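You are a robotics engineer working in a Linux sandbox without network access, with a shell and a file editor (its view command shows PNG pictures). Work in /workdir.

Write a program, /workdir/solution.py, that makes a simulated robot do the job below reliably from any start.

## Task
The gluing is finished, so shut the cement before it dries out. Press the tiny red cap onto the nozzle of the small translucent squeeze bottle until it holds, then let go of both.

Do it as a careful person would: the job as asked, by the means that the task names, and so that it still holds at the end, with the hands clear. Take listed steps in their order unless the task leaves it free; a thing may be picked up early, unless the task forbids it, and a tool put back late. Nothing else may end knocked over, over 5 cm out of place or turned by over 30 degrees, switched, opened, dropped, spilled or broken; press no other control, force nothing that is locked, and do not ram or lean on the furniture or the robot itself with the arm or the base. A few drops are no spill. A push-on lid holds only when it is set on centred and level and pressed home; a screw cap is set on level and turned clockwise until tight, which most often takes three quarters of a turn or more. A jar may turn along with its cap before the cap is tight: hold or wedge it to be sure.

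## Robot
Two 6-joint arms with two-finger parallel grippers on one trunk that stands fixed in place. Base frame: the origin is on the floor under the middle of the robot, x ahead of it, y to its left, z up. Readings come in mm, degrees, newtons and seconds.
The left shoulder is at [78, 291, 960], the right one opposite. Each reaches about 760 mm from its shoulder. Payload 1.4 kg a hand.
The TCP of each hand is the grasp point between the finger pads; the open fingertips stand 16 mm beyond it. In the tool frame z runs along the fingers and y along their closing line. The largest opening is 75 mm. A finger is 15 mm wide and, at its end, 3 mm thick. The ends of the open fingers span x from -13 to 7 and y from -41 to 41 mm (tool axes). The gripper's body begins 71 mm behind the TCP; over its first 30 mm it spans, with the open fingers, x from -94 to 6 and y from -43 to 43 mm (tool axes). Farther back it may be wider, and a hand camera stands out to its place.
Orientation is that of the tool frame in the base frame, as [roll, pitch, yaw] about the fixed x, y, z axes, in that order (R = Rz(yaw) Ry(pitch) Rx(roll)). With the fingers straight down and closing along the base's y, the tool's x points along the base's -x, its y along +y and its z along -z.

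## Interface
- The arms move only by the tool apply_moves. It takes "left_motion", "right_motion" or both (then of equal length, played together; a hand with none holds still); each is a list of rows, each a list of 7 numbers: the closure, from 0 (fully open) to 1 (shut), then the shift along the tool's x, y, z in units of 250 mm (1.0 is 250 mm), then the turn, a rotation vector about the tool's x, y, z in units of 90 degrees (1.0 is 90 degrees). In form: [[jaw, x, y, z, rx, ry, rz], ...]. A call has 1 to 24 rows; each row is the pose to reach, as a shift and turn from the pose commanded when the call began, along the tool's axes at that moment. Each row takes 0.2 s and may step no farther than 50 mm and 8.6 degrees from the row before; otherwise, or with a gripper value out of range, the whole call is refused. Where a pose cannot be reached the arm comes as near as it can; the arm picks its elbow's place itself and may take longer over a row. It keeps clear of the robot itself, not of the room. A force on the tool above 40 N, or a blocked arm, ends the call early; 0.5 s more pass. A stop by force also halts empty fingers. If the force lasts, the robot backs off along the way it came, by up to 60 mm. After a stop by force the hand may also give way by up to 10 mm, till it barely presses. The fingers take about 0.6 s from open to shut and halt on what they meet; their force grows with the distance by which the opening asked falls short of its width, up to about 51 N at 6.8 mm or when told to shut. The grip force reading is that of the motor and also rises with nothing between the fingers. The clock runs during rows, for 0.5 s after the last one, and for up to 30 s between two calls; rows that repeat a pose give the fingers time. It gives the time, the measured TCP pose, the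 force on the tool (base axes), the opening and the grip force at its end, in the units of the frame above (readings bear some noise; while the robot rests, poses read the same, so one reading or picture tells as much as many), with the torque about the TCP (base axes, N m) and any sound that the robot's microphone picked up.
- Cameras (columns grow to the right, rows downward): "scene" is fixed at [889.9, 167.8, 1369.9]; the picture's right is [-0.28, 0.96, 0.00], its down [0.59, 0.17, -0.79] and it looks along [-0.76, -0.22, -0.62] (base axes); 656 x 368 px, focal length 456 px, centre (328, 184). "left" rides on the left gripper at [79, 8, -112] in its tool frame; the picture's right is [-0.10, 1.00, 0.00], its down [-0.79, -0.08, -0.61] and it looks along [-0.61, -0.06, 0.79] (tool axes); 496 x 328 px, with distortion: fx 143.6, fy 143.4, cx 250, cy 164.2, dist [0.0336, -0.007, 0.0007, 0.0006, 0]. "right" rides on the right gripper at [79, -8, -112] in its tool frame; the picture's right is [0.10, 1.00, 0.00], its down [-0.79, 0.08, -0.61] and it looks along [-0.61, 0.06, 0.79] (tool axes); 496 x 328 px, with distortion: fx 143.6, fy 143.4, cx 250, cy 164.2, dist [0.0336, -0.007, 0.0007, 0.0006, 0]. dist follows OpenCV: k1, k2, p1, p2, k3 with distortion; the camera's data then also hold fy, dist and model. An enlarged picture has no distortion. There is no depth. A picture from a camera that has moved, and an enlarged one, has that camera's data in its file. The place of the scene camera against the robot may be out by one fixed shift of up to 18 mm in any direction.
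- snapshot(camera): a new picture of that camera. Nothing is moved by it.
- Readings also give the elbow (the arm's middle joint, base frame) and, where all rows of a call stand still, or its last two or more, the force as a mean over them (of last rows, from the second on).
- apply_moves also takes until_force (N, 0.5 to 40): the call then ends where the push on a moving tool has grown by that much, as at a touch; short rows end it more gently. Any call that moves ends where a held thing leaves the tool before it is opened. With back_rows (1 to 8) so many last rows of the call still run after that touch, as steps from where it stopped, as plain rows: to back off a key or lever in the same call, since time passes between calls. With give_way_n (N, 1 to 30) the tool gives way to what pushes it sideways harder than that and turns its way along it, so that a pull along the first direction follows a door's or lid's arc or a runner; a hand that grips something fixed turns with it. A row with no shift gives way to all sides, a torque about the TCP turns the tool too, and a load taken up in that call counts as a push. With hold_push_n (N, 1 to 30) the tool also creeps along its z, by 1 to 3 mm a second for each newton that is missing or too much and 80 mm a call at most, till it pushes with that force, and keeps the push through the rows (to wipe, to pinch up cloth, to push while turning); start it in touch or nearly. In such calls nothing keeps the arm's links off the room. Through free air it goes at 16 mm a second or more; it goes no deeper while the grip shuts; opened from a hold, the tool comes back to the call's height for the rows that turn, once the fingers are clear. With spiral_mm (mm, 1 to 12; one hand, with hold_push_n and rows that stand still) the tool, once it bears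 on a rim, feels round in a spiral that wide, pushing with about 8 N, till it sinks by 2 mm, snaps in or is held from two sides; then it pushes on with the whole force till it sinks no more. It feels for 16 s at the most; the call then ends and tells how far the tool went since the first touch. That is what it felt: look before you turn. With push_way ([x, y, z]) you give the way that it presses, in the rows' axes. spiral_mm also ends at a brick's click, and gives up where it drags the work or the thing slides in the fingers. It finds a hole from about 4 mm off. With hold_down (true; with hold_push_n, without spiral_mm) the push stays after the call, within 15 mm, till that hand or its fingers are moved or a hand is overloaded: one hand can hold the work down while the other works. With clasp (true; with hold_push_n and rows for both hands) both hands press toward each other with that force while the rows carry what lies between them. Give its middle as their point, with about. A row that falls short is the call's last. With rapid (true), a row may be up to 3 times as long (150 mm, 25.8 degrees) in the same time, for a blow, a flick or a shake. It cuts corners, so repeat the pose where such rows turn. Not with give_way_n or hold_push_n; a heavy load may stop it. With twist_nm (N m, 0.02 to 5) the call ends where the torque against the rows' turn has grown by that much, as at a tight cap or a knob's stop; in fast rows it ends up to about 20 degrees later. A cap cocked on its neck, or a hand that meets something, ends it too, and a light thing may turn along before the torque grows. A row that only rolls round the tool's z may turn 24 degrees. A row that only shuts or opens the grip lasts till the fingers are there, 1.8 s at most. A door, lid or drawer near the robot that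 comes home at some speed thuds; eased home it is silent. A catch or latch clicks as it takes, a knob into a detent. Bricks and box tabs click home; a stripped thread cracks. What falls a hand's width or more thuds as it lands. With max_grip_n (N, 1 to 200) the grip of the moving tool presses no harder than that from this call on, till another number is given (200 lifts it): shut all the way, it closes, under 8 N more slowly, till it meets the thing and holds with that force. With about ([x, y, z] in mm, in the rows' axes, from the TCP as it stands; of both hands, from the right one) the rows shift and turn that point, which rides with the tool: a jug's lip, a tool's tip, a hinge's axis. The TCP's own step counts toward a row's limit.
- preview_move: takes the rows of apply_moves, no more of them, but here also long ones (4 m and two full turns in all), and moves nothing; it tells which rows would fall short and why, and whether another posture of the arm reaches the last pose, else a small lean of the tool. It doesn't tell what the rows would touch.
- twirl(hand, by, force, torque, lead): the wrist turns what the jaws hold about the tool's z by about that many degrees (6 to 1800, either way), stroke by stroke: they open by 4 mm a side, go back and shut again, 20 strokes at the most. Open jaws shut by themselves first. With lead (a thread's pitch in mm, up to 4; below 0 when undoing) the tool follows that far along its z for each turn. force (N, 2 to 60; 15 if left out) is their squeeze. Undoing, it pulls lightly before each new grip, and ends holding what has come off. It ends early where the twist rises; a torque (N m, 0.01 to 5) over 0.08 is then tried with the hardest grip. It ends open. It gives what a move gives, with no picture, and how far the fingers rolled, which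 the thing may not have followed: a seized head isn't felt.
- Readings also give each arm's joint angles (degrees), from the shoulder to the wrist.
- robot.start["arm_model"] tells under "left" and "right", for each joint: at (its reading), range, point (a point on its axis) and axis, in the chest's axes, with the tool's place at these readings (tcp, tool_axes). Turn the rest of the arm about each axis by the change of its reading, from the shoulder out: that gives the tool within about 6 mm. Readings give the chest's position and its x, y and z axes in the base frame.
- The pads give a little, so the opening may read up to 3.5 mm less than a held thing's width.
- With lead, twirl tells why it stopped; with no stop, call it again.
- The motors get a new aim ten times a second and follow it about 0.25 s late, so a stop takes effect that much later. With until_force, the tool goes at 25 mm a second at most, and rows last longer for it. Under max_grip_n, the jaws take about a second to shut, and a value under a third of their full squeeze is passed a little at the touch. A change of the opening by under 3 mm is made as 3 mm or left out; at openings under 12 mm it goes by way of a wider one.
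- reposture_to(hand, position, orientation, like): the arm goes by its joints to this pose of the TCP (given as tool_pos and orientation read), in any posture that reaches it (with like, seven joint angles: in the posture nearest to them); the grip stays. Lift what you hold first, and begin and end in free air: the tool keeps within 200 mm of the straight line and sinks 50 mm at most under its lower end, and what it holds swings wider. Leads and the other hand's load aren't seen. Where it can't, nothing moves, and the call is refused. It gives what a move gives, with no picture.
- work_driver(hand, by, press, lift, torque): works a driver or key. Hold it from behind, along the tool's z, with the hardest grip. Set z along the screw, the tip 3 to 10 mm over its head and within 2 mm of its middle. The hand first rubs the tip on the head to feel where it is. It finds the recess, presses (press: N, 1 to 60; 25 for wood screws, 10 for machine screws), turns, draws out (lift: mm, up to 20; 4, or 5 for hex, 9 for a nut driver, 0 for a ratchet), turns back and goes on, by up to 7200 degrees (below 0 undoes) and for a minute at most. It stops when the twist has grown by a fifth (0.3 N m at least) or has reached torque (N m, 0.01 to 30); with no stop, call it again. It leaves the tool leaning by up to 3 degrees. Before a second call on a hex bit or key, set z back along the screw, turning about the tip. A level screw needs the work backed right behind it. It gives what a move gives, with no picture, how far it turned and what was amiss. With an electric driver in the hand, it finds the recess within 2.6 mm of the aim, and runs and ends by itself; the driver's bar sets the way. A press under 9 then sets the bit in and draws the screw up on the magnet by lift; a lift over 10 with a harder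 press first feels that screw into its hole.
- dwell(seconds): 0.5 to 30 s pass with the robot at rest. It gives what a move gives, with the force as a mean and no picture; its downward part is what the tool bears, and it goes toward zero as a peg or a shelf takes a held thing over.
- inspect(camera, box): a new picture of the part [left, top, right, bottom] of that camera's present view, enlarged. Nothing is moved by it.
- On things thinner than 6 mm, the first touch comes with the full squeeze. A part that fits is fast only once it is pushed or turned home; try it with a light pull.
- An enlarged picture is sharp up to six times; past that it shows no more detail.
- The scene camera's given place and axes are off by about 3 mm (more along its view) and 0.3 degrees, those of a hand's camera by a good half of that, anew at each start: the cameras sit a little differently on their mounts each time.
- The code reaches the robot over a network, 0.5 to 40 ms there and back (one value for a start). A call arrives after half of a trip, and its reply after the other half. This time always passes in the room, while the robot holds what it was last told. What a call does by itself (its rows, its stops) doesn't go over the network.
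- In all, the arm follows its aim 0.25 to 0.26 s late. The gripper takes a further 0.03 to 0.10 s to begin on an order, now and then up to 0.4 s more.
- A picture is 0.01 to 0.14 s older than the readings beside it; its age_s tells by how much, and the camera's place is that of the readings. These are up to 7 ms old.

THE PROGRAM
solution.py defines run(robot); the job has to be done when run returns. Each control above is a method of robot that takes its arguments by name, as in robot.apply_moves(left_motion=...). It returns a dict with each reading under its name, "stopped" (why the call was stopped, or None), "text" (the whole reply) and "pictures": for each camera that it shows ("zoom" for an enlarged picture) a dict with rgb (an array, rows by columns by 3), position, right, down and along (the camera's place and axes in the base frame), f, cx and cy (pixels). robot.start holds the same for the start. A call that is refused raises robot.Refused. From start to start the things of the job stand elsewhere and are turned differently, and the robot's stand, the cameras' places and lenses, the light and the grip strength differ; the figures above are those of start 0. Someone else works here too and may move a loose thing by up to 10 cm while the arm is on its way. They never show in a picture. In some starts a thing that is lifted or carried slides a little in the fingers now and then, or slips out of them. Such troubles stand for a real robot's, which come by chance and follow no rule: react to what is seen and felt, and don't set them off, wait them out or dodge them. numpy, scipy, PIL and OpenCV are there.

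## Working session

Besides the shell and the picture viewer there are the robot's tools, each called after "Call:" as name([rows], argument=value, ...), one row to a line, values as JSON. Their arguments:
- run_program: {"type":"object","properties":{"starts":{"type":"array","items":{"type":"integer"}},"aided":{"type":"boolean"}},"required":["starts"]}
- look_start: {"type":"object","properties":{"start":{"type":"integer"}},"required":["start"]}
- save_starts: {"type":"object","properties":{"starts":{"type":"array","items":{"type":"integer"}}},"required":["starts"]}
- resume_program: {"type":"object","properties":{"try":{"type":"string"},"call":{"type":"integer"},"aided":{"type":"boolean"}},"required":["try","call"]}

Start 0 reads:
time: 0.0
left_tool_pos: [286.8, 169.7, 989.3]
left_orientation: [-179.8, -0.3, -180.0]
left_contact_force: [-0.4, 1.2, -0.6]
left_wrist_torque: [-0.01, 0.01, 0.0]
left_finger_gap: 74.9
left_gripper_force: 0.1
left_joint angles: [25.5, 6.3, 0.0, 95.8, 78.0, 89.7, 25.5]
left_elbow: [104.1, 279.0, 1222.2]
right_tool_pos: [306.3, -128.8, 989.3]
right_orientation: [179.5, 0.0, -179.6]
right_contact_force: [0.3, -0.6, 0.2]
right_wrist_torque: [-0.02, 0.0, 0.01]
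right_finger_gap: 74.9
right_gripper_force: 0.2
right_joint angles: [30.3, 14.1, 0.0, 86.5, 79.1, 89.6, 29.9]
right_elbow: [132.9, -257.0, 1216.1]
chest position: [-0.2, -0.1, 959.9]
chest axes: [[1.0, 0.0004, 0.0], [-0.0004, 1.0, 0.0], [0.0, 0.0, 1.0]]
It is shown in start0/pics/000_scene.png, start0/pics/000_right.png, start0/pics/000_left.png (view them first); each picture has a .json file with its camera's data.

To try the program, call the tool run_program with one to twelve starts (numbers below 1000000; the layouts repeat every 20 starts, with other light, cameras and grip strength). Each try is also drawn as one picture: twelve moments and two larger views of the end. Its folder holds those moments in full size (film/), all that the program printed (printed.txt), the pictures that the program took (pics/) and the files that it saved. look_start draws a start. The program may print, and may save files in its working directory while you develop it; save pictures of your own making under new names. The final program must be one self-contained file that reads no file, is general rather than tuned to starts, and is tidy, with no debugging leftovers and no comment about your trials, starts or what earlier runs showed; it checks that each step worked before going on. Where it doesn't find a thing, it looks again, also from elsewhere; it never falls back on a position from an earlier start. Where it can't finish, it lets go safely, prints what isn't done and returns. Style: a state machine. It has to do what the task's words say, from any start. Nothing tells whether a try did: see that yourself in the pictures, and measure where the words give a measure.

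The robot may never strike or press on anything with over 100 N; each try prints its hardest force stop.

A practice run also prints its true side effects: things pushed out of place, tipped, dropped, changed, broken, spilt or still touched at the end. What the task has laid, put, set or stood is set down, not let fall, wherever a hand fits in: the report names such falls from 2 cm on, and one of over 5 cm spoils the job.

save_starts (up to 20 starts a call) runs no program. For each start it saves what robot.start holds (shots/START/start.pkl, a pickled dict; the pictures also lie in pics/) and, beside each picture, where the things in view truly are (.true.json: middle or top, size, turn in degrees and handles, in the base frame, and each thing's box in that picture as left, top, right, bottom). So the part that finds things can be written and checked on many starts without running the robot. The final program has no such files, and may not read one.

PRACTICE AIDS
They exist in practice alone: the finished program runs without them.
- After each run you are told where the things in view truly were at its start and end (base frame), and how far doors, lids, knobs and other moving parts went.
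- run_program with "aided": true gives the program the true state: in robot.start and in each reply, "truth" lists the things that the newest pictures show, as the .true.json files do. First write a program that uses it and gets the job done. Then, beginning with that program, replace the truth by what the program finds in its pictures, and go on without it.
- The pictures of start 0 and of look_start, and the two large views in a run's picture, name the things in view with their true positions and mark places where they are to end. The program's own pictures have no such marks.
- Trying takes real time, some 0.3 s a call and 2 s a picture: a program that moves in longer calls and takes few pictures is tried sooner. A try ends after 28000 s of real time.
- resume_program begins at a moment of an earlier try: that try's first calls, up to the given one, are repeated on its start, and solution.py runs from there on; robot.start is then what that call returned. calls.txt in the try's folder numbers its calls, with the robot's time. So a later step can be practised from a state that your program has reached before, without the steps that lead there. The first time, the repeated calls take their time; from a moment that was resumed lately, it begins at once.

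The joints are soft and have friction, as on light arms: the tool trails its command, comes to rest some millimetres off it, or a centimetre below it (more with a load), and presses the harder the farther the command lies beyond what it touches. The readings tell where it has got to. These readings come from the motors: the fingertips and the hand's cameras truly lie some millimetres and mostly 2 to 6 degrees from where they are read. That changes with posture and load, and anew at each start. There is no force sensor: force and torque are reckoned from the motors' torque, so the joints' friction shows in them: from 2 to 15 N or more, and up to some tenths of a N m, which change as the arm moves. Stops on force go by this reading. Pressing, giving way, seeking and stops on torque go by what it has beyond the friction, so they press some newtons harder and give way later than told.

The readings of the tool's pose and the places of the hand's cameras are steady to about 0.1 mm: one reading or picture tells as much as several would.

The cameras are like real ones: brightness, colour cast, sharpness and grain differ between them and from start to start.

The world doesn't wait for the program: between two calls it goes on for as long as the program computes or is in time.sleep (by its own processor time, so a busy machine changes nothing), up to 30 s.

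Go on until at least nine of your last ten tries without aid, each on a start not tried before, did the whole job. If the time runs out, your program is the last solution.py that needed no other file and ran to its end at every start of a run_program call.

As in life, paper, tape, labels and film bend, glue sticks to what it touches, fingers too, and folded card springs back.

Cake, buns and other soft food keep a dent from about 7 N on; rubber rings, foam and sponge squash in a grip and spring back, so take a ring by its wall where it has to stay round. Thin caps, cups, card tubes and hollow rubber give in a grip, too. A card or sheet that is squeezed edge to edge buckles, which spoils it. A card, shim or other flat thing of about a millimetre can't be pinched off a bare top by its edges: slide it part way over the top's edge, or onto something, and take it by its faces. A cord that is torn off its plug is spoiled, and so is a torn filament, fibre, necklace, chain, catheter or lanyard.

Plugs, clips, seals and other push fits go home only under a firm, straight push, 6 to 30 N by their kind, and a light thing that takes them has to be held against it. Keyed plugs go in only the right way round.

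```bash
cd /workdir; ls -laR . | head -50; cat start0/pics/*.json; nproc; python3 -c "import cv2, scipy, numpy; print(cv2.__version__, scipy.__version__, numpy.__version__)"; pip list 2>/dev/null
```

```text
.:
total 16
drwxr-xr-x  4 agent agent 4096 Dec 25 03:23 .
drwxr-xr-x 22 root  root  4096 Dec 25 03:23 ..
drwxr-xr-x  2 agent agent 4096 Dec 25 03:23 pics
drwxr-xr-x  3 agent agent 4096 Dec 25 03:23 start0

./pics:
total 8
drwxr-xr-x 2 agent agent 4096 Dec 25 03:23 .
drwxr-xr-x 4 agent agent 4096 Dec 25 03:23 ..

./start0:
total 12
drwxr-xr-x 3 agent agent 4096 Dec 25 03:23 .
drwxr-xr-x 4 agent agent 4096 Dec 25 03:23 ..
drwxr-xr-x 2 agent agent 4096 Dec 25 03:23 pics

./start0/pics:
total 696
drwxr-xr-x 2 agent agent   4096 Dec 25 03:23 .
drwxr-xr-x 3 agent agent   4096 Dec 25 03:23 ..
-rw-r--r-- 1 agent agent    275 Jan  1  1970 000_left.json
-rw-r--r-- 1 agent agent 200200 Jan  1  1970 000_left.png
-rw-r--r-- 1 agent agent    274 Jan  1  1970 000_right.json
-rw-r--r-- 1 agent agent 198724 Jan  1  1970 000_right.png
-rw-r--r-- 1 agent agent    194 Jan  1  1970 000_scene.json
-rw-r--r-- 1 agent agent 290117 Jan  1  1970 000_scene.png
{"position": [209.5, 177.5, 1102.1], "right": [0.0964, 0.9953, -0.0052], "down": [0.7908, -0.0735, 0.6077], "along": [0.6045, -0.0627, -0.7942], "f": 143.6, "cx": 250.0, "cy": 164.2, "fy": 143.4, "dist": [0.0336, -0.007, 0.0007, 0.0006, 0], "model": "radial", "age_s": 0.104}{"position": [228.5, -137.5, 1101.4], "right": [-0.1043, 0.9945, 0.0084], "down": [0.7879, 0.0775, 0.6109], "along": [0.6069, 0.0702, -0.7917], "f": 143.6, "cx": 250.0, "cy": 164.2, "fy": 143.4, "dist": [0.0336, -0.007, 0.0007, 0.0006, 0], "model": "radial", "age_s": 0.112}{"position": [889.9, 167.8, 1369.9], "right": [-0.2832, 0.9591, 0.0], "down": [0.5914, 0.1747,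 -0.7872], "along": [-0.755, -0.223, -0.6167], "f": 455.5, "cx": 328.0, "cy": 184.0, "age_s": 0.116}2
4.12.0 1.16.1 2.3.5
```

View /workdir/start0/pics/000_scene.png

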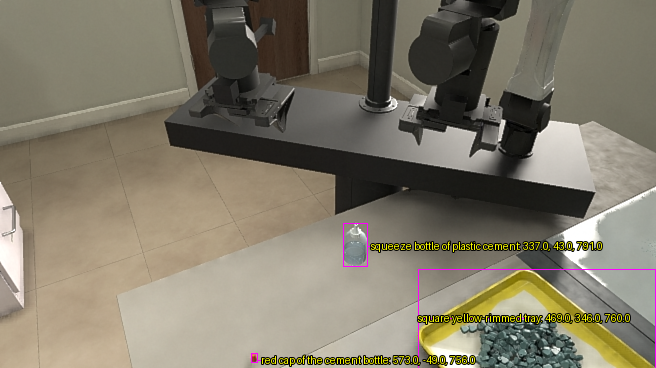

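View /workdir/start0/pics/000_right.png

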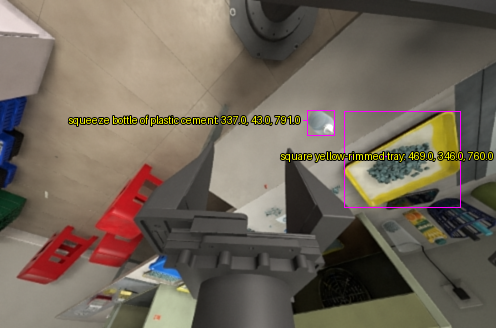

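View /workdir/start0/pics/000_left.png

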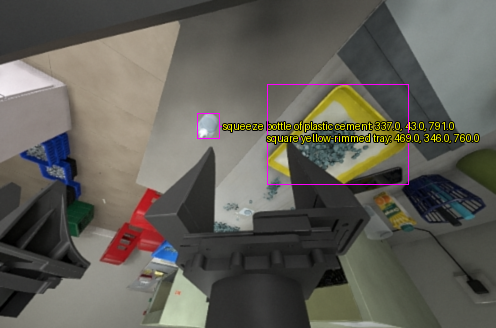

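Call:
save_starts(starts=[0,1,2,3,4,5,6,7,8,9,10,11,12,13,14,15,16,17,18,19])

```text
shots/0: start.pkl, pics/000_scene.true.json, pics/000_right.true.json, pics/000_left.true.json
shots/1: start.pkl, pics/000_scene.true.json, pics/000_right.true.json, pics/000_left.true.json
shots/2: start.pkl, pics/000_scene.true.json, pics/000_right.true.json, pics/000_left.true.json
shots/3: start.pkl, pics/000_scene.true.json, pics/000_right.true.json, pics/000_left.true.json
shots/4: start.pkl, pics/000_scene.true.json, pics/000_right.true.json, pics/000_left.true.json
shots/5: start.pkl, pics/000_scene.true.json, pics/000_right.true.json, pics/000_left.true.json
shots/6: start.pkl, pics/000_scene.true.json, pics/000_right.true.json, pics/000_left.true.json
shots/7: start.pkl, pics/000_scene.true.json, pics/000_right.true.json, pics/000_left.true.json
shots/8: start.pkl, pics/000_scene.true.json, pics/000_right.true.json, pics/000_left.true.json
shots/9: start.pkl, pics/000_scene.true.json, pics/000_right.true.json, pics/000_left.true.json
shots/10: start.pkl, pics/000_scene.true.json, pics/000_right.true.json, pics/000_left.true.json
shots/11: start.pkl, pics/000_scene.true.json, pics/000_right.true.json, pics/000_left.true.json
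shots/12: start.pkl, pics/000_scene.true.json, pics/000_right.true.json, pics/000_left.true.json
shots/13: start.pkl, pics/000_scene.true.json, pics/000_right.true.json, pics/000_left.true.json
shots/14: start.pkl, pics/000_scene.true.json, pics/000_right.true.json, pics/000_left.true.json
shots/15: start.pkl, pics/000_scene.true.json, pics/000_right.true.json, pics/000_left.true.json
shots/16: start.pkl, pics/000_scene.true.json, pics/000_right.true.json, pics/000_left.true.json
shots/17: start.pkl, pics/000_scene.true.json, pics/000_right.true.json, pics/000_left.true.json
shots/18: start.pkl, pics/000_scene.true.json, pics/000_right.true.json, pics/000_left.true.json
shots/19: start.pkl, pics/000_scene.true.json, pics/000_right.true.json, pics/000_left.true.json
```

```bash
cd /workdir; ls shots/0 shots/0/pics; cat shots/0/pics/*.true.json; python3 -c "
import pickle
d=pickle.load(open('shots/0/start.pkl','rb'))
for k,v in d.items():
    if k=='pictures':
        for c,p in v.items(): print(c,{a:(b.shape if a=='rgb' else b) for a,b in p.items()})
    else: print(k,':',v)
"
```

```text
shots/0:
pics
start.pkl

shots/0/pics:
000_left.json
000_left.png
000_left.true.json
000_right.json
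000_right.png
000_right.true.json
000_scene.json
000_scene.png
000_scene.true.json
{"time_s": 0.0, "things": [{"name": "squeeze bottle of plastic cement", "centre": [337.0, 43.0, 791.0], "size": [42.0, 42.0, 83.0], "yaw": 175.0, "tilt": 0, "foot_top_z": [750.0, 833.0], "box": [197, 113, 219, 138]}, {"name": "square yellow-rimmed tray", "centre": [469.0, 346.0, 760.0], "size": [255.0, 260.0, 20.0], "yaw": -42.0, "tilt": 0, "foot_top_z": [750.0, 770.0], "box": [267, 84, 408, 184]}, {"name": "red cap of the cement bottle", "centre": [573.0, -49.0, 756.0], "size": [9.0, 9.0, 12.0], "yaw": -45.0, "tilt": 0, "foot_top_z": [750.0, 762.0]}]}{"time_s": 0.0, "things": [{"name": "squeeze bottle of plastic cement", "centre": [337.0, 43.0, 791.0], "size": [42.0, 42.0, 83.0], "yaw": 175.0, "tilt": 0, "foot_top_z": [750.0, 833.0], "box": [307, 110, 334, 135]}, {"name": "square yellow-rimmed tray", "centre": [469.0, 346.0, 760.0], "size": [255.0, 260.0, 20.0], "yaw": -42.0, "tilt": 0, "foot_top_z": [750.0, 770.0], "box": [344, 111, 460, 207]}, {"name": "red cap of the cement bottle", "centre": [573.0, -49.0, 756.0], "size": [9.0, 9.0, 12.0], "yaw": -45.0, "tilt": 0, "foot_top_z": [750.0, 762.0]}]}{"time_s": 0.0, "things": [{"name": "squeeze bottle of plastic cement", "centre": [337.0, 43.0, 791.0], "size": [42.0, 42.0, 83.0], "yaw": 175.0, "tilt": 0, "foot_top_z": [750.0, 833.0], "box": [343, 223, 367, 266]}, {"name": "square yellow-rimmed tray", "centre": [469.0, 346.0, 760.0], "size": [255.0, 260.0, 20.0], "yaw": -42.0, "tilt": 0, "foot_top_z": [750.0, 770.0], "box": [418, 269, 655, 368]}, {"name": "red cap of the cement bottle", "centre": [573.0, -49.0, 756.0], "size": [9.0, 9.0, 12.0], "yaw": -45.0, "tilt": 0, "foot_top_z": [750.0, 762.0], "box": [251, 353, 257, 362]}]}stopped : None
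text : time: 0.0
left_tool_pos: [286.8, 169.7, 989.3]
left_orientation: [-179.8, -0.3, -180.0]
left_contact_force: [-0.4, 1.2, -0.6]
left_wrist_torque: [-0.01, 0.01, 0.0]
left_finger_gap: 74.9
left_gripper_force: 0.1
left_joint angles: [25.5, 6.3, 0.0, 95.8, 78.0, 89.7, 25.5]
left_elbow: [104.1, 279.0, 1222.2]
right_tool_pos: [306.3, -128.8, 989.3]
right_orientation: [179.5, 0.0, -179.6]
right_contact_force: [0.3, -0.6, 0.2]
right_wrist_torque: [-0.02, 0.0, 0.01]
right_finger_gap: 74.9
right_gripper_force: 0.2
right_joint angles: [30.3, 14.1, 0.0, 86.5, 79.1, 89.6, 29.9]
right_elbow: [132.9, -257.0, 1216.1]
chest position: [-0.2, -0.1, 959.9]
chest axes: [[1.0, 0.0004, 0.0], [-0.0004, 1.0, 0.0], [0.0, 0.0, 1.0]]
time : 0.0
left_tool_pos : [286.8, 169.7, 989.3]
left_orientation : [-179.8, -0.3, -180.0]
left_contact_force : [-0.4, 1.2, -0.6]
left_wrist_torque : [-0.01, 0.01, 0.0]
left_finger_gap : 74.9
left_gripper_force : 0.1
left_joint angles : [25.5, 6.3, 0.0, 95.8, 78.0, 89.7, 25.5]
left_elbow : [104.1, 279.0, 1222.2]
right_tool_pos : [306.3, -128.8, 989.3]
right_orientation : [179.5, 0.0, -179.6]
right_contact_force : [0.3, -0.6, 0.2]
right_wrist_torque : [-0.02, 0.0, 0.01]
right_finger_gap : 74.9
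right_gripper_force : 0.2
right_joint angles : [30.3, 14.1, 0.0, 86.5, 79.1, 89.6, 29.9]
right_elbow : [132.9, -257.0, 1216.1]
chest position : [-0.2, -0.1, 959.9]
chest axes : [[1.0, 0.0004, 0.0], [-0.0004, 1.0, 0.0], [0.0, 0.0, 1.0]]
scene {'position': array([ 889.9,  167.8, 1369.9]), 'right': array([-0.2832,  0.9591,  0.    ]), 'down': array([ 0.5914,  0.1747, -0.7872]), 'along': array([-0.755 , -0.223 , -0.6167]), 'f': 455.5, 'cx': 328.0, 'cy': 184.0, 'age_s': 0.116, 'rgb': (368, 656, 3)}
right {'position': array([ 228.5, -137.5, 1101.4]), 'right': array([-0.1043,  0.9945,  0.0084]), 'down': array([0.7879, 0.0775, 0.6109]), 'along': array([ 0.6069,  0.0702, -0.7917]), 'f': 143.6, 'cx': 250.0, 'cy': 164.2, 'fy': 143.4, 'dist': array([ 0.0336, -0.007 ,  0.0007,  0.0006,  0.    ]), 'model': 'radial', 'age_s': 0.112, 'rgb': (328, 496, 3)}
left {'position': array([ 209.5,  177.5, 1102.1]), 'right': array([ 0.0964,  0.9953, -0.0052]), 'down': array([ 0.7908, -0.0735,  0.6077]), 'along': array([ 0.6045, -0.0627, -0.7942]), 'f': 143.6, 'cx': 250.0, 'cy': 164.2, 'fy': 143.4, 'dist': array([ 0.0336, -0.007 ,  0.0007,  0.0006,  0.    ]), 'model': 'radial', 'age_s': 0.104, 'rgb': (328, 496, 3)}
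arm_model : {'left': {'at': [25.54, 6.32, 0.0, 95.84, 77.97, 89.68, 25.55], 'range': [[-148.0, 173.0], [-88.0, 118.0], [0.0, 0.0], [2.0, 175.0], [-88.0, 88.0], [2.0, 178.0], [-118.0, 118.0]], 'point': [[60.0, 300.0, -40.9], [78.0, 291.4, 0.0], [78.0, 291.4, 0.0], [104.2, 278.8, 262.4], [331.7, 170.1, 269.4], [367.2, 153.2, 195.4], [331.4, 170.1, 160.1]], 'axis': [[0.0, 0.0, -1.0], [0.4311, 0.9023, 0.0], [0.0, 0.0, 0.0], [0.4311, 0.9023, 0.0], [0.4311, 0.9023, 0.0], [0.9023, -0.4311, -0.0023], [0.0045, 0.0041, 1.0]], 'slides': [False, False, False, False, False, False, False], 'tcp': [286.9, 169.6, 29.3], 'tool_axes': [[-1.0, -0.0002, 0.0045], [-0.0002, 1.0, -0.004], [-0.0045, -0.0041, -1.0]]}, 'right': {'at': [30.31, 14.13, 0.0, 86.53, 79.13, 89.56, 29.95], 'range': [[-148.0, 173.0], [-88.0, 118.0], [0.0, 0.0], [2.0, 175.0], [-88.0, 88.0], [2.0, 178.0], [-118.0, 118.0]], 'point': [[60.0, -300.0, -40.9], [77.3, -289.9, 0.0], [77.3, -289.9, 0.0], [132.9, -257.4, 256.0], [350.4, -130.3, 269.7], [384.7, -110.2, 195.8], [350.6, -129.8, 160.4]], 'axis': [[0.0, 0.0, 1.0], [-0.5046, 0.8633, 0.0], [0.0, 0.0, 0.0], [-0.5046, 0.8633, 0.0], [-0.5046, 0.8633, 0.0], [-0.8633, -0.5046, -0.0036], [-0.0008, 0.0085, -1.0]], 'slides': [False, False, False, False, False, False, False], 'tcp': [306.5, -129.0, 29.4], 'tool_axes': [[-1.0, -0.0062, 0.0007], [-0.0062, 0.9999, 0.0085], [-0.0008, 0.0085, -1.0]]}}
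```

```bash
cd /workdir; python3 -c "
import pickle,json,cv2,numpy as np
ims=[]
for s in range(20):
    d=pickle.load(open(f'shots/{s}/start.pkl','rb'))
    T={}
    for c in ['scene','left','right']:
        for t in json.load(open(f'shots/{s}/pics/000_{c}.true.json'))['things']:
            T.setdefault(t['name'],t.copy()).setdefault('in',[])
            if 'box' in t: T[t['name']]['in'].append((c,t['box']))
    print(s,d['left_tool_pos'],d['right_tool_pos'],d['chest position'],d['pictures']['scene']['position'],d['pictures']['scene']['f'],d['pictures']['left']['f'])
    for n,t in T.items(): print('    ',n[:30],t['centre'],t['size'],t['yaw'],t['tilt'],t['foot_top_z'],t['in'] if 'tray' not in n else '')
    im=d['pictures']['scene']['rgb'][:,:,::-1].copy(); cv2.putText(im,str(s),(5,25),0,0.8,(0,255,255),2)
    ims.append(im)
print(set(i.shape for i in ims))
for k in range(4):
    sub=ims[k*6:k*6+6]
    while len(sub)<6: sub.append(np.zeros_like(ims[0]))
    cv2.imwrite(f'/tmp/m{k}.png',np.vstack([np.hstack(sub[i*2:i*2+2]) for i in range(3)]))
"
```

```text
0 [286.8, 169.7, 989.3] [306.3, -128.8, 989.3] [-0.2, -0.1, 959.9] [ 889.9  167.8 1369.9] 455.5 143.6
     squeeze bottle of plastic ceme [337.0, 43.0, 791.0] [42.0, 42.0, 83.0] 175.0 0 [750.0, 833.0] [('scene', [343, 223, 367, 266]), ('left', [197, 113, 219, 138]), ('right', [307, 110, 334, 135])]
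     square yellow-rimmed tray [469.0, 346.0, 760.0] [255.0, 260.0, 20.0] -42.0 0 [750.0, 770.0] 
     red cap of the cement bottle [573.0, -49.0, 756.0] [9.0, 9.0, 12.0] -45.0 0 [750.0, 762.0] [('scene', [251, 353, 257, 362])]
1 [257.1, 86.5, 989.0] [303.4, -136.1, 989.5] [-0.2, -0.2, 960.0] [ 926.3  105.9 1328.5] 505.5 143.6
     squeeze bottle of plastic ceme [409.0, -22.0, 791.0] [42.0, 42.0, 83.0] 127.0 0 [750.0, 833.0] [('scene', [297, 231, 325, 282]), ('left', [214, 144, 230, 170]), ('right', [277, 136, 297, 156])]
     red cap of the cement bottle [573.0, -49.0, 756.0] [9.0, 9.0, 12.0] -45.0 0 [750.0, 762.0] [('scene', [257, 353, 264, 364])]
     square yellow-rimmed tray [469.0, 346.0, 760.0] [255.0, 260.0, 20.0] -42.0 0 [750.0, 770.0] 
2 [309.9, 124.6, 990.5] [296.0, -155.4, 989.5] [-0.0, 0.0, 960.0] [1080.5  -12.5 1706.2] 505.5 143.6
     squeeze bottle of plastic ceme [475.0, 2.0, 791.0] [42.0, 42.0, 83.0] -86.0 0 [750.0, 833.0] [('scene', [329, 250, 348, 280])]
     square yellow-rimmed tray [469.0, 346.0, 760.0] [255.0, 260.0, 20.0] -42.0 0 [750.0, 770.0] 
3 [294.2, 154.8, 989.7] [291.2, -157.4, 989.0] [0.2, 0.0, 959.9] [ 970.  -107.8 1323.9] 499.6 143.6
     squeeze bottle of plastic ceme [556.0, 19.0, 791.0] [42.0, 42.0, 83.0] 150.0 0 [750.0, 833.0] [('scene', [364, 289, 397, 343]), ('left', [215, 181, 221, 200])]
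     square yellow-rimmed tray [504.0, 381.0, 760.0] [255.0, 260.0, 20.0] -42.0 0 [750.0, 770.0] 
     red cap of the cement bottle [608.0, -14.0, 756.0] [9.0, 9.0, 12.0] -45.0 0 [750.0, 762.0] [('scene', [361, 360, 368, 368])]
4 [306.8, 124.6, 990.4] [315.3, -108.9, 989.6] [0.0, -0.0, 960.0] [1147.7  -81.4 1588.2] 505.5 143.6
     squeeze bottle of plastic ceme [342.0, 26.0, 791.0] [42.0, 42.0, 83.0] -171.0 0 [750.0, 833.0] [('scene', [332, 221, 351, 255]), ('left', [201, 103, 224, 129]), ('right', [302, 109, 328, 134])]
     square yellow-rimmed tray [433.0, 381.0, 760.0] [255.0, 260.0, 20.0] -42.0 0 [750.0, 770.0] 
     plain-headed moulding [653.0, 126.0, 754.0] [18.0, 13.0, 7.0] -20.0 0 [750.0, 757.0] [('scene', [411, 361, 419, 368])]
5 [313.1, 113.3, 990.1] [302.7, -138.1, 989.5] [-0.1, -0.1, 960.2] [1273.4  -22.8 1478.8] 505.5 143.6
     squeeze bottle of plastic ceme [368.0, 53.0, 791.0] [42.0, 42.0, 83.0] -22.0 0 [750.0, 833.0] [('scene', [347, 223, 366, 259]), ('left', [213, 121, 232, 145]), ('right', [316, 127, 341, 152])]
     square yellow-rimmed tray [469.0, 275.0, 760.0] [255.0, 260.0, 20.0] -42.0 0 [750.0, 770.0] 
6 [262.8, 71.7, 990.0] [297.1, -148.7, 1018.3] [-0.0, -0.0, 959.9] [ 833.6 -195.2 1400.1] 453.1 143.6
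     squeeze bottle of plastic ceme [414.0, -19.0, 791.0] [42.0, 42.0, 83.0] -83.0 0 [750.0, 833.0] [('scene', [365, 248, 392, 289]), ('left', [213, 153, 228, 179]), ('right', [286, 134, 306, 157])]
     red cap of the cement bottle [537.0, -85.0, 756.0] [9.0, 9.0, 12.0] -45.0 0 [750.0, 762.0] [('scene', [358, 351, 364, 360])]
     square yellow-rimmed tray [433.0, 310.0, 760.0] [255.0, 260.0, 20.0] -42.0 0 [750.0, 770.0] 
7 [251.9, 103.6, 1030.2] [308.9, -125.4, 989.3] [0.0, 0.1, 960.0] [ 991.   -59.9 1778.5] 505.5 143.6
     squeeze bottle of plastic ceme [419.0, 18.0, 791.0] [42.0, 42.0, 83.0] 110.0 0 [750.0, 833.0] [('scene', [318, 230, 337, 257]), ('left', [218, 151, 233, 173]), ('right', [292, 132, 313, 159])]
8 [244.2, 120.3, 1031.5] [260.8, -82.6, 990.1] [0.0, 0.0, 959.8] [ 709.7 -380.  1487.8] 505.5 143.6
     squeeze bottle of plastic ceme [639.0, 30.0, 791.0] [42.0, 42.0, 83.0] 175.0 0 [750.0, 833.0] [('scene', [419, 259, 451, 298]), ('left', [231, 200, 243, 222]), ('right', [277, 206, 287, 231])]
     red cap of the cement bottle [643.0, -49.0, 756.0] [9.0, 9.0, 12.0] -45.0 0 [750.0, 762.0] [('scene', [408, 323, 415, 331])]
9 [286.4, 170.2, 1017.5] [314.8, -110.2, 990.3] [0.1, -0.1, 960.0] [ 941.9 -113.8 1404.4] 505.5 143.6
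     squeeze bottle of plastic ceme [613.0, 101.0, 791.0] [42.0, 42.0, 83.0] 117.0 0 [750.0, 833.0] [('scene', [397, 297, 432, 344]), ('left', [235, 188, 247, 210])]
     square yellow-rimmed tray [504.0, 310.0, 760.0] [255.0, 260.0, 20.0] -42.0 0 [750.0, 770.0] 
     red cap of the cement bottle [608.0, -85.0, 756.0] [9.0, 9.0, 12.0] -45.0 0 [750.0, 762.0] [('scene', [278, 356, 285, 366])]
10 [308.5, 133.0, 989.4] [291.3, -163.7, 1016.2] [0.1, 0.0, 959.9] [ 970.3  -24.7 1347.1] 434.7 143.6
     squeeze bottle of plastic ceme [363.0, 30.0, 791.0] [42.0, 42.0, 83.0] -114.0 0 [750.0, 833.0] [('scene', [338, 208, 361, 249]), ('left', [187, 115, 211, 141]), ('right', [312, 131, 336, 155])]
     square yellow-rimmed tray [504.0, 310.0, 760.0] [255.0, 260.0, 20.0] -42.0 0 [750.0, 770.0] 
     red cap of the cement bottle [608.0, -85.0, 756.0] [9.0, 9.0, 12.0] -45.0 0 [750.0, 762.0] [('scene', [276, 355, 282, 364])]
11 [261.7, 73.8, 989.8] [292.0, -156.2, 988.8] [0.1, 0.0, 959.9] [ 671.6  350.  1409.7] 505.5 143.6
     squeeze bottle of plastic ceme [384.0, -9.0, 791.0] [42.0, 42.0, 83.0] 61.0 0 [750.0, 833.0] [('scene', [313, 267, 341, 313]), ('left', [216, 148, 234, 172]), ('right', [291, 127, 313, 152])]
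     red cap of the cement bottle [537.0, -85.0, 756.0] [9.0, 9.0, 12.0] -45.0 0 [750.0, 762.0] [('scene', [213, 317, 219, 326])]
     square yellow-rimmed tray [433.0, 311.0, 760.0] [255.0, 260.0, 20.0] -42.0 0 [750.0, 770.0] 
12 [314.6, 113.7, 989.8] [297.8, -148.2, 989.0] [0.0, -0.1, 960.0] [ 900.8 -122.  1391.9] 458.9 143.6
     squeeze bottle of plastic ceme [466.0, 8.0, 791.0] [42.0, 42.0, 83.0] 62.0 0 [750.0, 833.0] [('scene', [343, 252, 370, 295]), ('left', [215, 151, 230, 176]), ('right', [294, 153, 310, 171])]
     square yellow-rimmed tray [469.0, 275.0, 760.0] [255.0, 260.0, 20.0] -42.0 0 [750.0, 770.0] 
     red cap of the cement bottle [573.0, -120.0, 756.0] [9.0, 9.0, 12.0] -45.0 0 [750.0, 762.0] [('scene', [283, 353, 289, 362])]
13 [266.2, 64.2, 989.5] [279.5, -180.7, 1026.3] [-0.3, 0.2, 960.1] [ 896.  -119.6 1393.1] 490.5 143.6
     squeeze bottle of plastic ceme [513.0, -103.0, 791.0] [42.0, 42.0, 83.0] -153.0 0 [750.0, 833.0] [('scene', [296, 283, 326, 330]), ('right', [257, 159, 270, 180])]
     square yellow-rimmed tray [469.0, 275.0, 760.0] [255.0, 260.0, 20.0] -42.0 0 [750.0, 770.0] 
     red cap of the cement bottle [573.0, -120.0, 756.0] [9.0, 9.0, 12.0] -45.0 0 [750.0, 762.0] [('scene', [299, 351, 306, 360])]
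14 [263.9, 66.9, 990.1] [290.4, -164.8, 989.3] [0.1, -0.1, 959.9] [ 728.1 -173.7 1493. ] 505.5 143.6
     squeeze bottle of plastic ceme [512.0, -7.0, 791.0] [42.0, 42.0, 83.0] -169.0 0 [750.0, 833.0] [('scene', [357, 292, 388, 330]), ('left', [226, 175, 240, 200])]
     red cap of the cement bottle [537.0, -85.0, 756.0] [9.0, 9.0, 12.0] -45.0 0 [750.0, 762.0] [('scene', [327, 350, 334, 358])]
     square yellow-rimmed tray [433.0, 311.0, 760.0] [255.0, 260.0, 20.0] -42.0 0 [750.0, 770.0] 
15 [260.7, 84.7, 1027.5] [278.8, -182.4, 1011.8] [0.0, -0.2, 960.0] [ 889.1 -290.6 1386.6] 496.6 143.6
     squeeze bottle of plastic ceme [530.0, -102.0, 791.0] [42.0, 42.0, 83.0] 80.0 0 [750.0, 833.0] [('scene', [335, 285, 365, 333]), ('right', [256, 165, 270, 188])]
     red cap of the cement bottle [608.0, -85.0, 756.0] [9.0, 9.0, 12.0] -45.0 0 [750.0, 762.0] [('scene', [380, 357, 387, 366])]
     square yellow-rimmed tray [504.0, 310.0, 760.0] [255.0, 260.0, 20.0] -42.0 0 [750.0, 770.0] 
16 [314.7, 109.9, 989.7] [308.5, -129.2, 989.8] [0.0, 0.0, 960.1] [ 827.9   13.8 1435.2] 505.5 143.6
     squeeze bottle of plastic ceme [523.0, -14.0, 791.0] [42.0, 42.0, 83.0] 145.0 0 [750.0, 833.0] [('scene', [319, 307, 351, 350]), ('left', [215, 161, 224, 183]), ('right', [277, 171, 285, 192])]
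     red cap of the cement bottle [537.0, -85.0, 756.0] [9.0, 9.0, 12.0] -45.0 0 [750.0, 762.0] [('scene', [280, 333, 287, 342])]
     square yellow-rimmed tray [433.0, 311.0, 760.0] [255.0, 260.0, 20.0] -42.0 0 [750.0, 770.0] 
17 [303.9, 136.6, 990.0] [263.0, -75.1, 989.5] [-0.0, 0.0, 960.1] [1248.8   84.7 1492.3] 505.5 143.6
     squeeze bottle of plastic ceme [423.0, 38.0, 791.0] [42.0, 42.0, 83.0] -136.0 0 [750.0, 833.0] [('scene', [319, 230, 339, 266]), ('left', [214, 144, 228, 169]), ('right', [277, 154, 285, 174])]
     square yellow-rimmed tray [469.0, 417.0, 760.0] [255.0, 260.0, 20.0] -42.0 0 [750.0, 770.0] 
18 [334.3, 210.1, 989.5] [262.6, -74.6, 989.4] [0.1, -0.1, 960.0] [1110.1 -189.6 1609. ] 505.5 143.6
     squeeze bottle of plastic ceme [320.0, 127.0, 791.0] [42.0, 42.0, 83.0] -2.0 0 [750.0, 833.0] [('scene', [362, 209, 381, 241]), ('left', [197, 83, 223, 109]), ('right', [326, 118, 354, 144])]
     square yellow-rimmed tray [433.0, 381.0, 760.0] [255.0, 260.0, 20.0] -42.0 0 [750.0, 770.0] 
     plain-headed moulding [653.0, 125.0, 754.0] [18.0, 13.0, 7.0] -20.0 0 [750.0, 757.0] [('scene', [423, 355, 431, 363])]
19 [266.0, 55.4, 1014.1] [278.2, -183.3, 1027.1] [0.0, 0.1, 959.8] [ 938.3 -268.6 1291. ] 476.4 143.6
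     squeeze bottle of plastic ceme [435.0, -76.0, 791.0] [42.0, 42.0, 83.0] -91.0 0 [750.0, 833.0] [('scene', [347, 252, 376, 303]), ('left', [215, 143, 231, 167]), ('right', [273, 143, 287, 166])]
     square yellow-rimmed tray [469.0, 275.0, 760.0] [255.0, 260.0, 20.0] -42.0 0 [750.0, 770.0] 
{(368, 656, 3)}
```

View /tmp/m0.png

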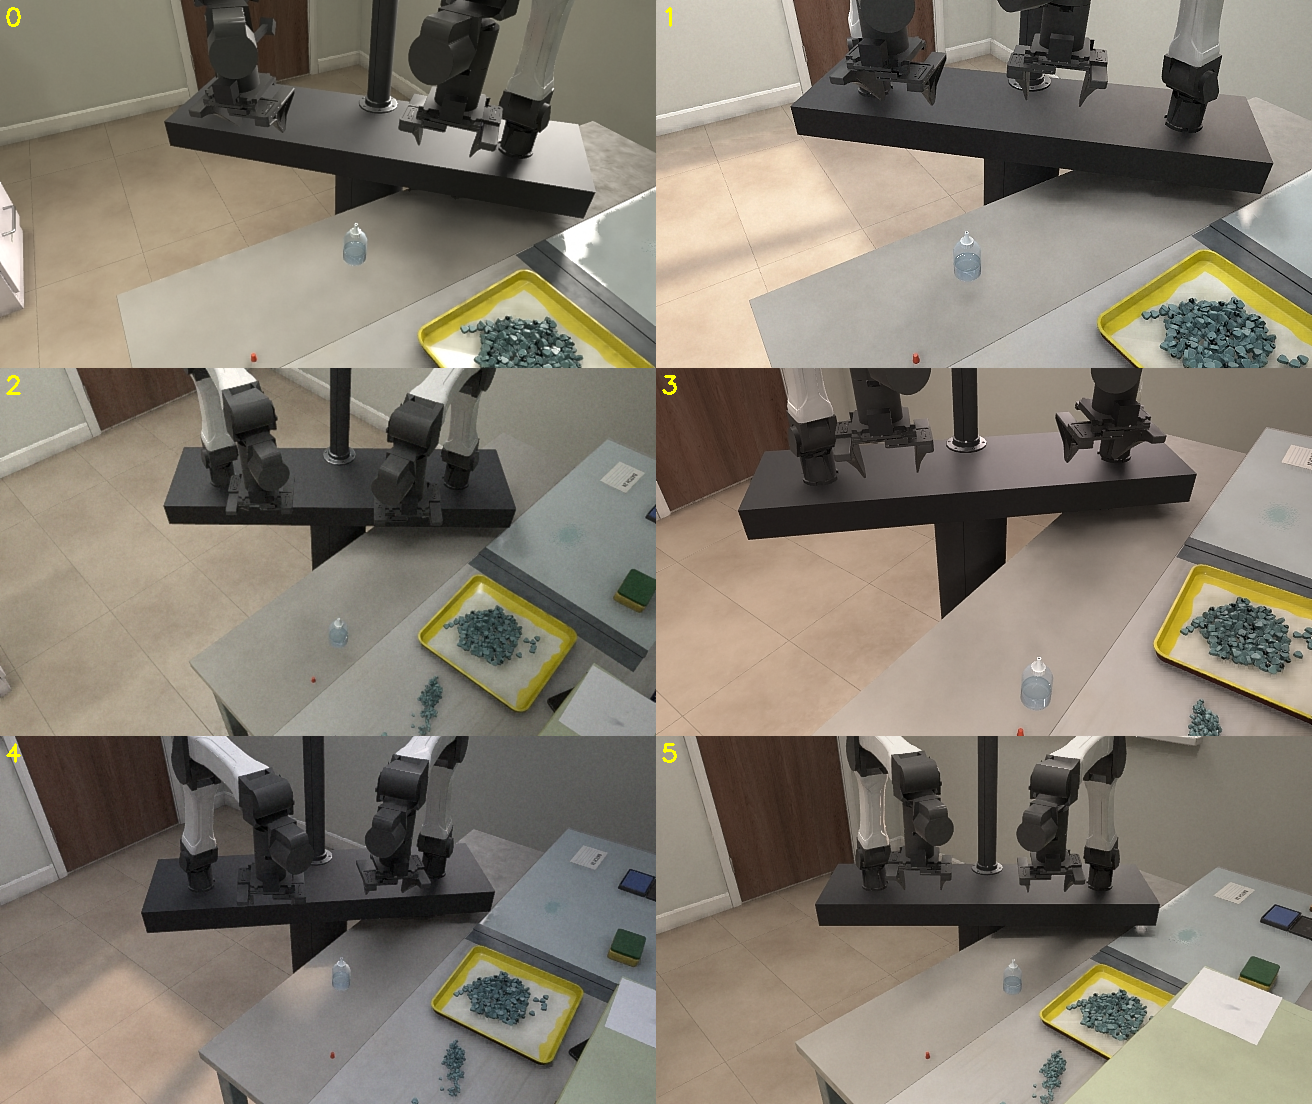

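View /tmp/m1.png

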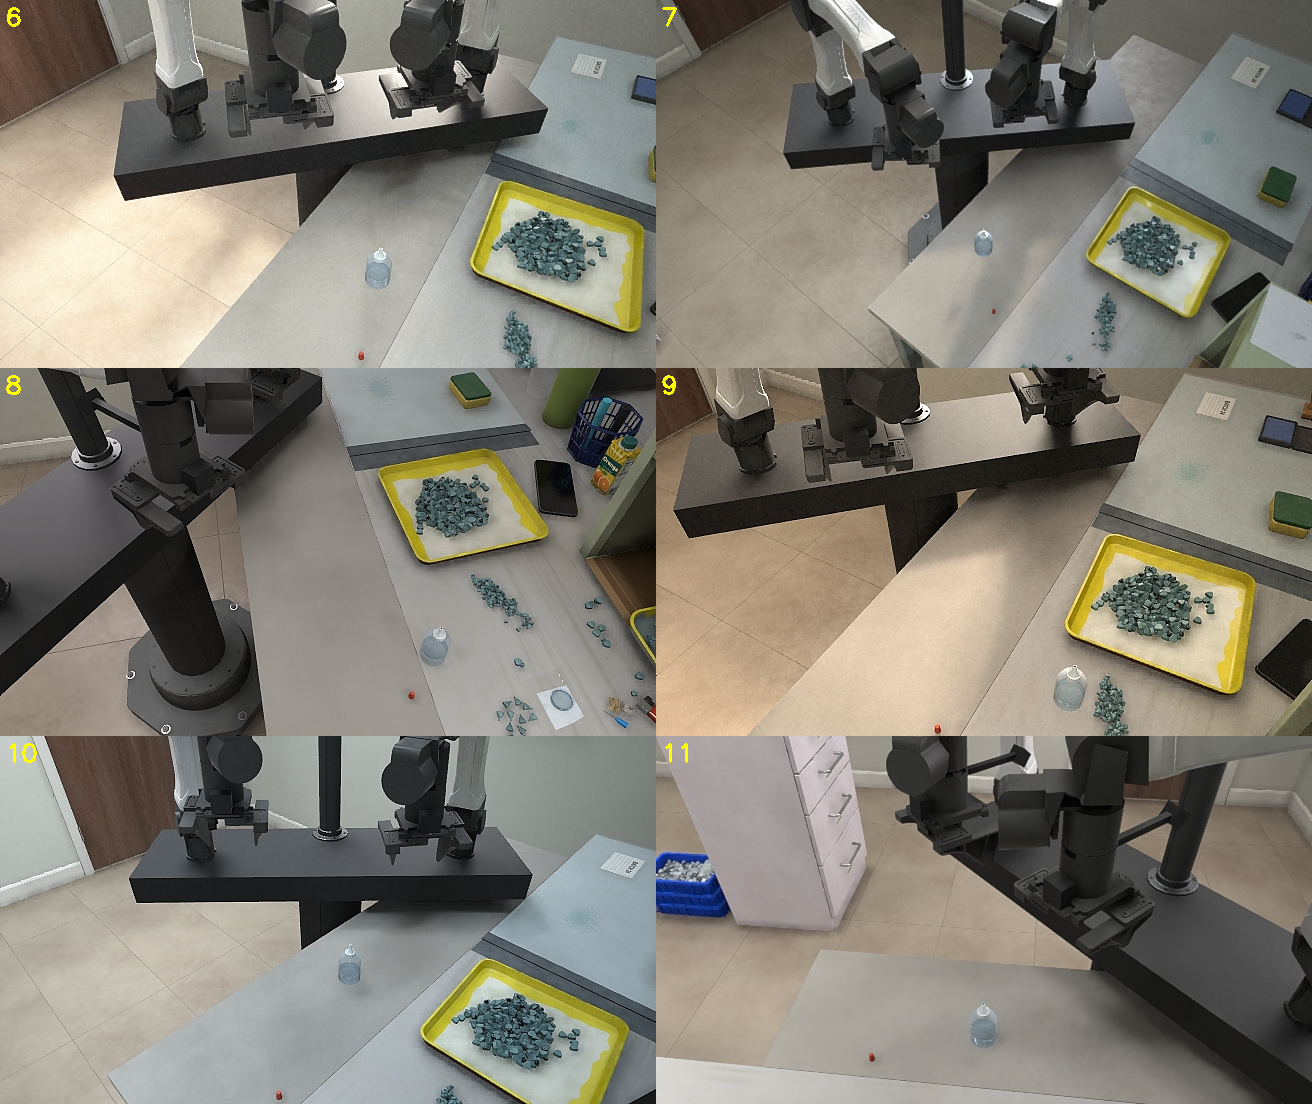

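View /tmp/m2.png

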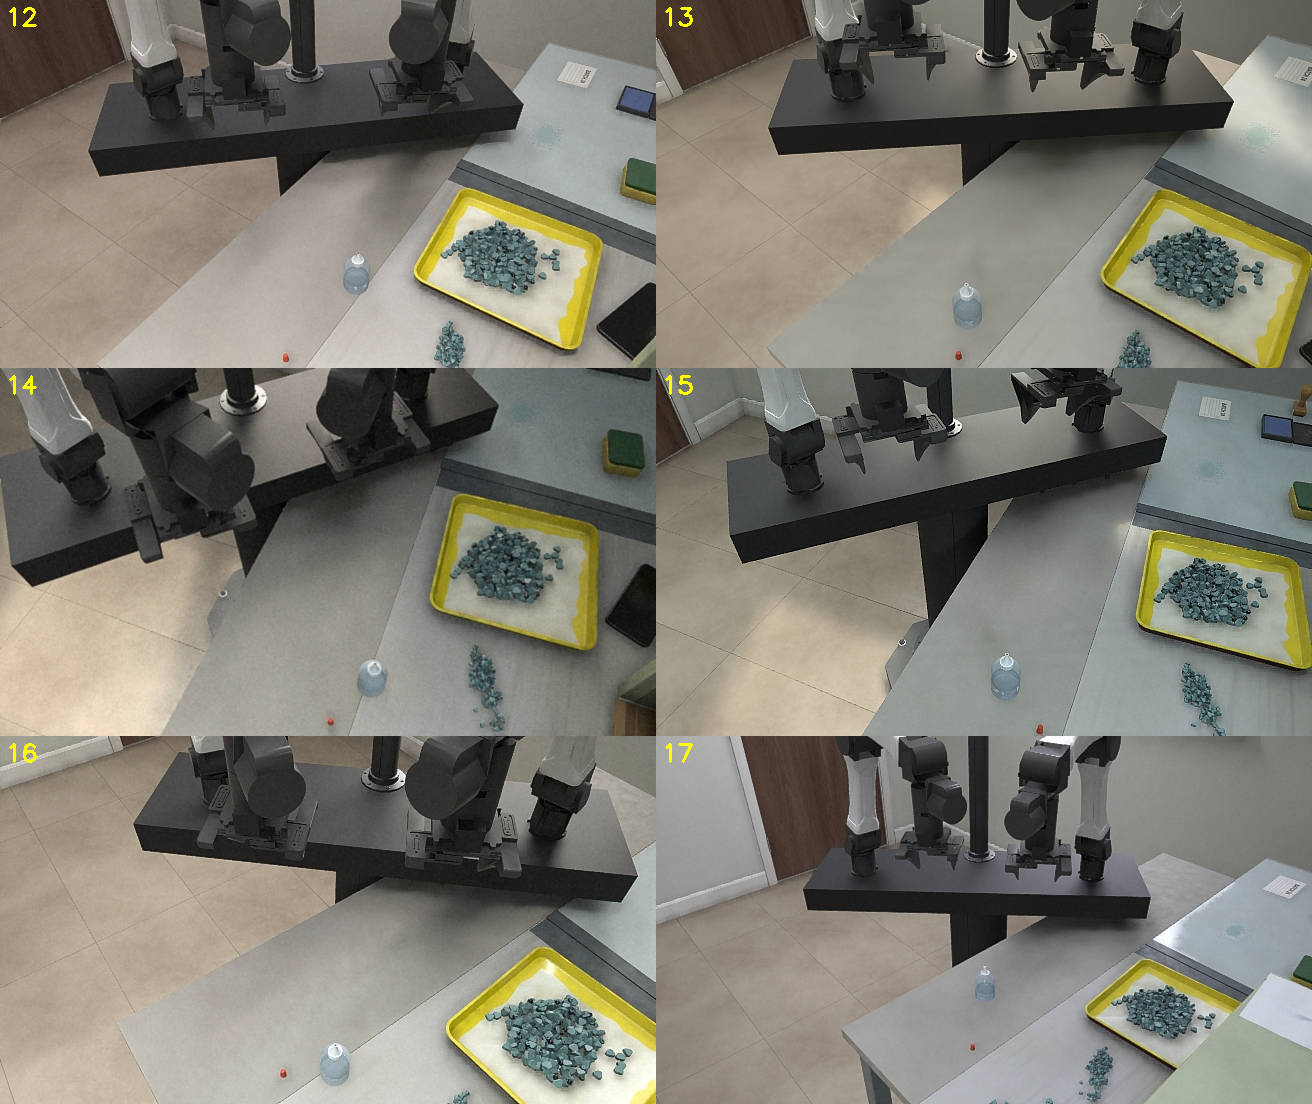

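```bash
mkdir -p /workdir/dev; cd /workdir; cat > dev/lib.py <<'EOF'
import numpy as np, cv2, pickle, json, time
from scipy.spatial.transform import Rotation as Rot
np.set_printoptions(precision=2, suppress=True, linewidth=160)
def rpy(o): return Rot.from_euler('xyz', o, degrees=True).as_matrix()
DOWN = np.diag([-1.,1.,-1.])
def project(pic, P):
    d = np.asarray(P,float)-pic['position']
    x,y = d@pic['right']/(d@pic['along']), d@pic['down']/(d@pic['along'])
    if pic.get('dist') is not None:
        k1,k2,p1,p2,k3 = pic['dist']; r2=x*x+y*y; k=1+k1*r2+k2*r2*r2+k3*r2**3
        x,y = x*k+2*p1*x*y+p2*(r2+2*x*x), y*k+p1*(r2+2*y*y)+2*p2*x*y
    return np.array([pic['cx']+pic['f']*x, pic['cy']+pic.get('fy',pic['f'])*y])
def brief(r, h):
    return f"t={r['time']} pos={r[h+'_tool_pos']} ori={r[h+'_orientation']} F={r[h+'_contact_force']} T={r[h+'_wrist_torque']} gap={r[h+'_finger_gap']} gf={r[h+'_gripper_force']} stop={r['stopped']}"
class Arm:
    def __init__(s, robot, h):
        s.robot, s.h = robot, h
        s.p = np.array(robot.start[h+'_tool_pos'],float); s.R = rpy(robot.start[h+'_orientation']); s.jaw=0.
    def go(s, p=None, R=None, jaw=None, step=30., hold=1, **kw):
        p = s.p if p is None else np.asarray(p,float); R = s.R if R is None else R
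        if jaw is not None: s.jaw=jaw
        while True:
            d = s.R.T@(p-s.p); w = Rot.from_matrix(s.R.T@R).as_rotvec(degrees=True)
            n = max(1,int(np.ceil(max(np.linalg.norm(d)/step, np.linalg.norm(w)/7))))
            m = min(n,24-hold)
            rows=[[s.jaw,*(d*k/n/250),*(w*k/n/90)] for k in range(1,m+1)]
            rows += [rows[-1]]*hold
            r = s.robot.apply_moves(**{s.h+'_motion':[[float(v) for v in q] for q in rows]}, **kw)
            s.p = s.p+s.R@d*m/n; s.R = s.R@Rot.from_rotvec(w*m/n,degrees=True).as_matrix()
            if m==n or r['stopped']: break
        print(s.h,'cmd',s.p,brief(r,s.h))
        return r
def zoom(robot, cam, pic, P, w, h=None):
    u = project(pic,P); h=h or w
    return robot.inspect(camera=cam, box=[int(u[0]-w/2),int(u[1]-h/2),int(u[0]+w/2),int(u[1]+h/2)])
def meta(p): return {a:(b.shape if a=='rgb' else b) for a,b in p.items()}
EOF
cat > dev/e1.py <<'EOF'
def run(robot):
    S=robot.start
    print(S['truth'])
    cap=np.array([573,-49,756.]); bot=np.array([337,43,791.])
    r=zoom(robot,'scene',S['pictures']['scene'],bot,80); print(r['text']); print(r.keys()); print({k:meta(v) for k,v in r['pictures'].items()})
    r=zoom(robot,'scene',S['pictures']['scene'],cap-[0,0,0],40,20); print({k:meta(v) for k,v in r['pictures'].items()})
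    R=Arm(robot,'right')
    r=R.go([573,-49,850],DOWN); print(r['text']); print(r.keys()); print({k:meta(v) for k,v in r['pictures'].items()}); print(r.get('truth'))
    r=robot.snapshot(camera='right'); pic=r['pictures']['right']; print(r['text'])
    r=zoom(robot,'right',pic,cap,80); print({k:meta(v) for k,v in r['pictures'].items()})
    r=R.go([573,-49,800],DOWN,jaw=0.7)
    r=robot.snapshot(camera='right'); pic=r['pictures']['right']
    r=zoom(robot,'right',pic,cap,80)
    r=R.go([573,-49,900],DOWN,jaw=1)
    r=R.go([337,43,870],DOWN)
    r=robot.snapshot(camera='right'); pic=r['pictures']['right']
    r=zoom(robot,'right',pic,bot+[0,0,42],80)
    r=zoom(robot,'scene',S['pictures']['scene'],bot+[0,0,42],80)
EOF
cat dev/lib.py dev/e1.py > solution.py
```

```text
(no output)
```

Call:
run_program(starts=[0], aided=true)

```text
start 0: the program crashed; ended at 0 s after 2 calls; force stops 0; side effects: none; picture: runs/002_start0/film.png
truly, at the start (base frame, mm): squeeze bottle of plastic cement middle [337.0, 43.0, 791.0], turned 175.0 degrees; square yellow-rimmed tray middle [469.0, 346.0, 760.0], turned -42.0 degrees; red cap of the cement bottle middle [573.0, -49.0, 756.0], turned -45.0 degrees
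truly, at the end (base frame, mm): squeeze bottle of plastic cement middle [337.0, 43.0, 791.0], turned 175.0 degrees; square yellow-rimmed tray middle [469.0, 346.0, 760.0], turned -42.0 degrees; red cap of the cement bottle middle [573.0, -49.0, 756.0], turned -45.0 degrees
[{'name': 'squeeze bottle of plastic cement', 'centre': [337.0, 43.0, 791.0], 'size': [42.0, 42.0, 83.0], 'yaw': 175.0, 'tilt': 0, 'foot_top_z': [750.0, 833.0]}, {'name': 'square yellow-rimmed tray', 'centre': [469.0, 346.0, 760.0], 'size': [255.0, 260.0, 20.0], 'yaw': -42.0, 'tilt': 0, 'foot_top_z': [750.0, 770.0]}, {'name': 'red cap of the cement bottle', 'centre': [573.0, -49.0, 756.0], 'size': [9.0, 9.0, 12.0], 'yaw': -45.0, 'tilt': 0, 'foot_top_z': [750.0, 762.0]}]
4.60 times; it has an f, cx and cy of its own
dict_keys(['stopped', 'text', '4.60 times; it has an f, cx and cy of its own', 'truth', 'pictures'])
{'zoom': {'position': array([ 889.9,  167.8, 1369.9]), 'right': array([-0.28,  0.96,  0.  ]), 'down': array([ 0.59,  0.17, -0.79]), 'along': array([-0.76, -0.22, -0.62]), 'f': 2095.2, 'cx': 236.0, 'cy': -92.0, 'age_s': 0.123, 'rgb': (368, 656, 3)}}
Traceback (most recent call last):
  File "solution.py", line 42, in run
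    r=zoom(robot,'scene',S['pictures']['scene'],cap-[0,0,0],40,20); print({k:meta(v) for k,v in r['pictures'].items()})
  File "solution.py", line 35, in zoom
    return robot.inspect(camera=cam, box=[int(u[0]-w/2),int(u[1]-h/2),int(u[0]+w/2),int(u[1]+h/2)])
           ~~~~~~~~~~~~~^^^^^^^^^^^^^^^^^^^^^^^^^^^^^^^^^^^^^^^^^^^^^^^^^^^^^^^^^^^^^^^^^^^^^^^^^^^
Refused: 370 is not a number from 0 to 368
```

```bash
cd /workdir; python3 - <<'EOF'
s=open('dev/lib.py').read()
s=s.replace("""    return robot.inspect(camera=cam, box=[int(u[0]-w/2),int(u[1]-h/2),int(u[0]+w/2),int(u[1]+h/2)])""",
"""    H,W=pic['rgb'].shape[:2]
    l=int(np.clip(u[0]-w/2,0,W-w)); t=int(np.clip(u[1]-h/2,0,H-h))
    return robot.inspect(camera=cam, box=[l,t,l+int(w),t+int(h)])""")
open('dev/lib.py','w').write(s)
EOF
cat dev/lib.py dev/e1.py > solution.py; ls runs/002_start0 runs/002_start0/pics; cat runs/002_start0/pics/*zoom*.json
```

```text
runs/002_start0:
calls.txt
film
film.png
pics
printed.txt
solution.py

runs/002_start0/pics:
000_left.json
000_left.png
000_right.json
000_right.png
000_scene.json
000_scene.png
001_zoom.json
001_zoom.png
{"position": [889.9, 167.8, 1369.9], "right": [-0.2832, 0.9591, 0.0], "down": [0.5914, 0.1747, -0.7872], "along": [-0.755, -0.223, -0.6167], "f": 2095.2, "cx": 236.0, "cy": -92.0, "age_s": 0.123}
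```

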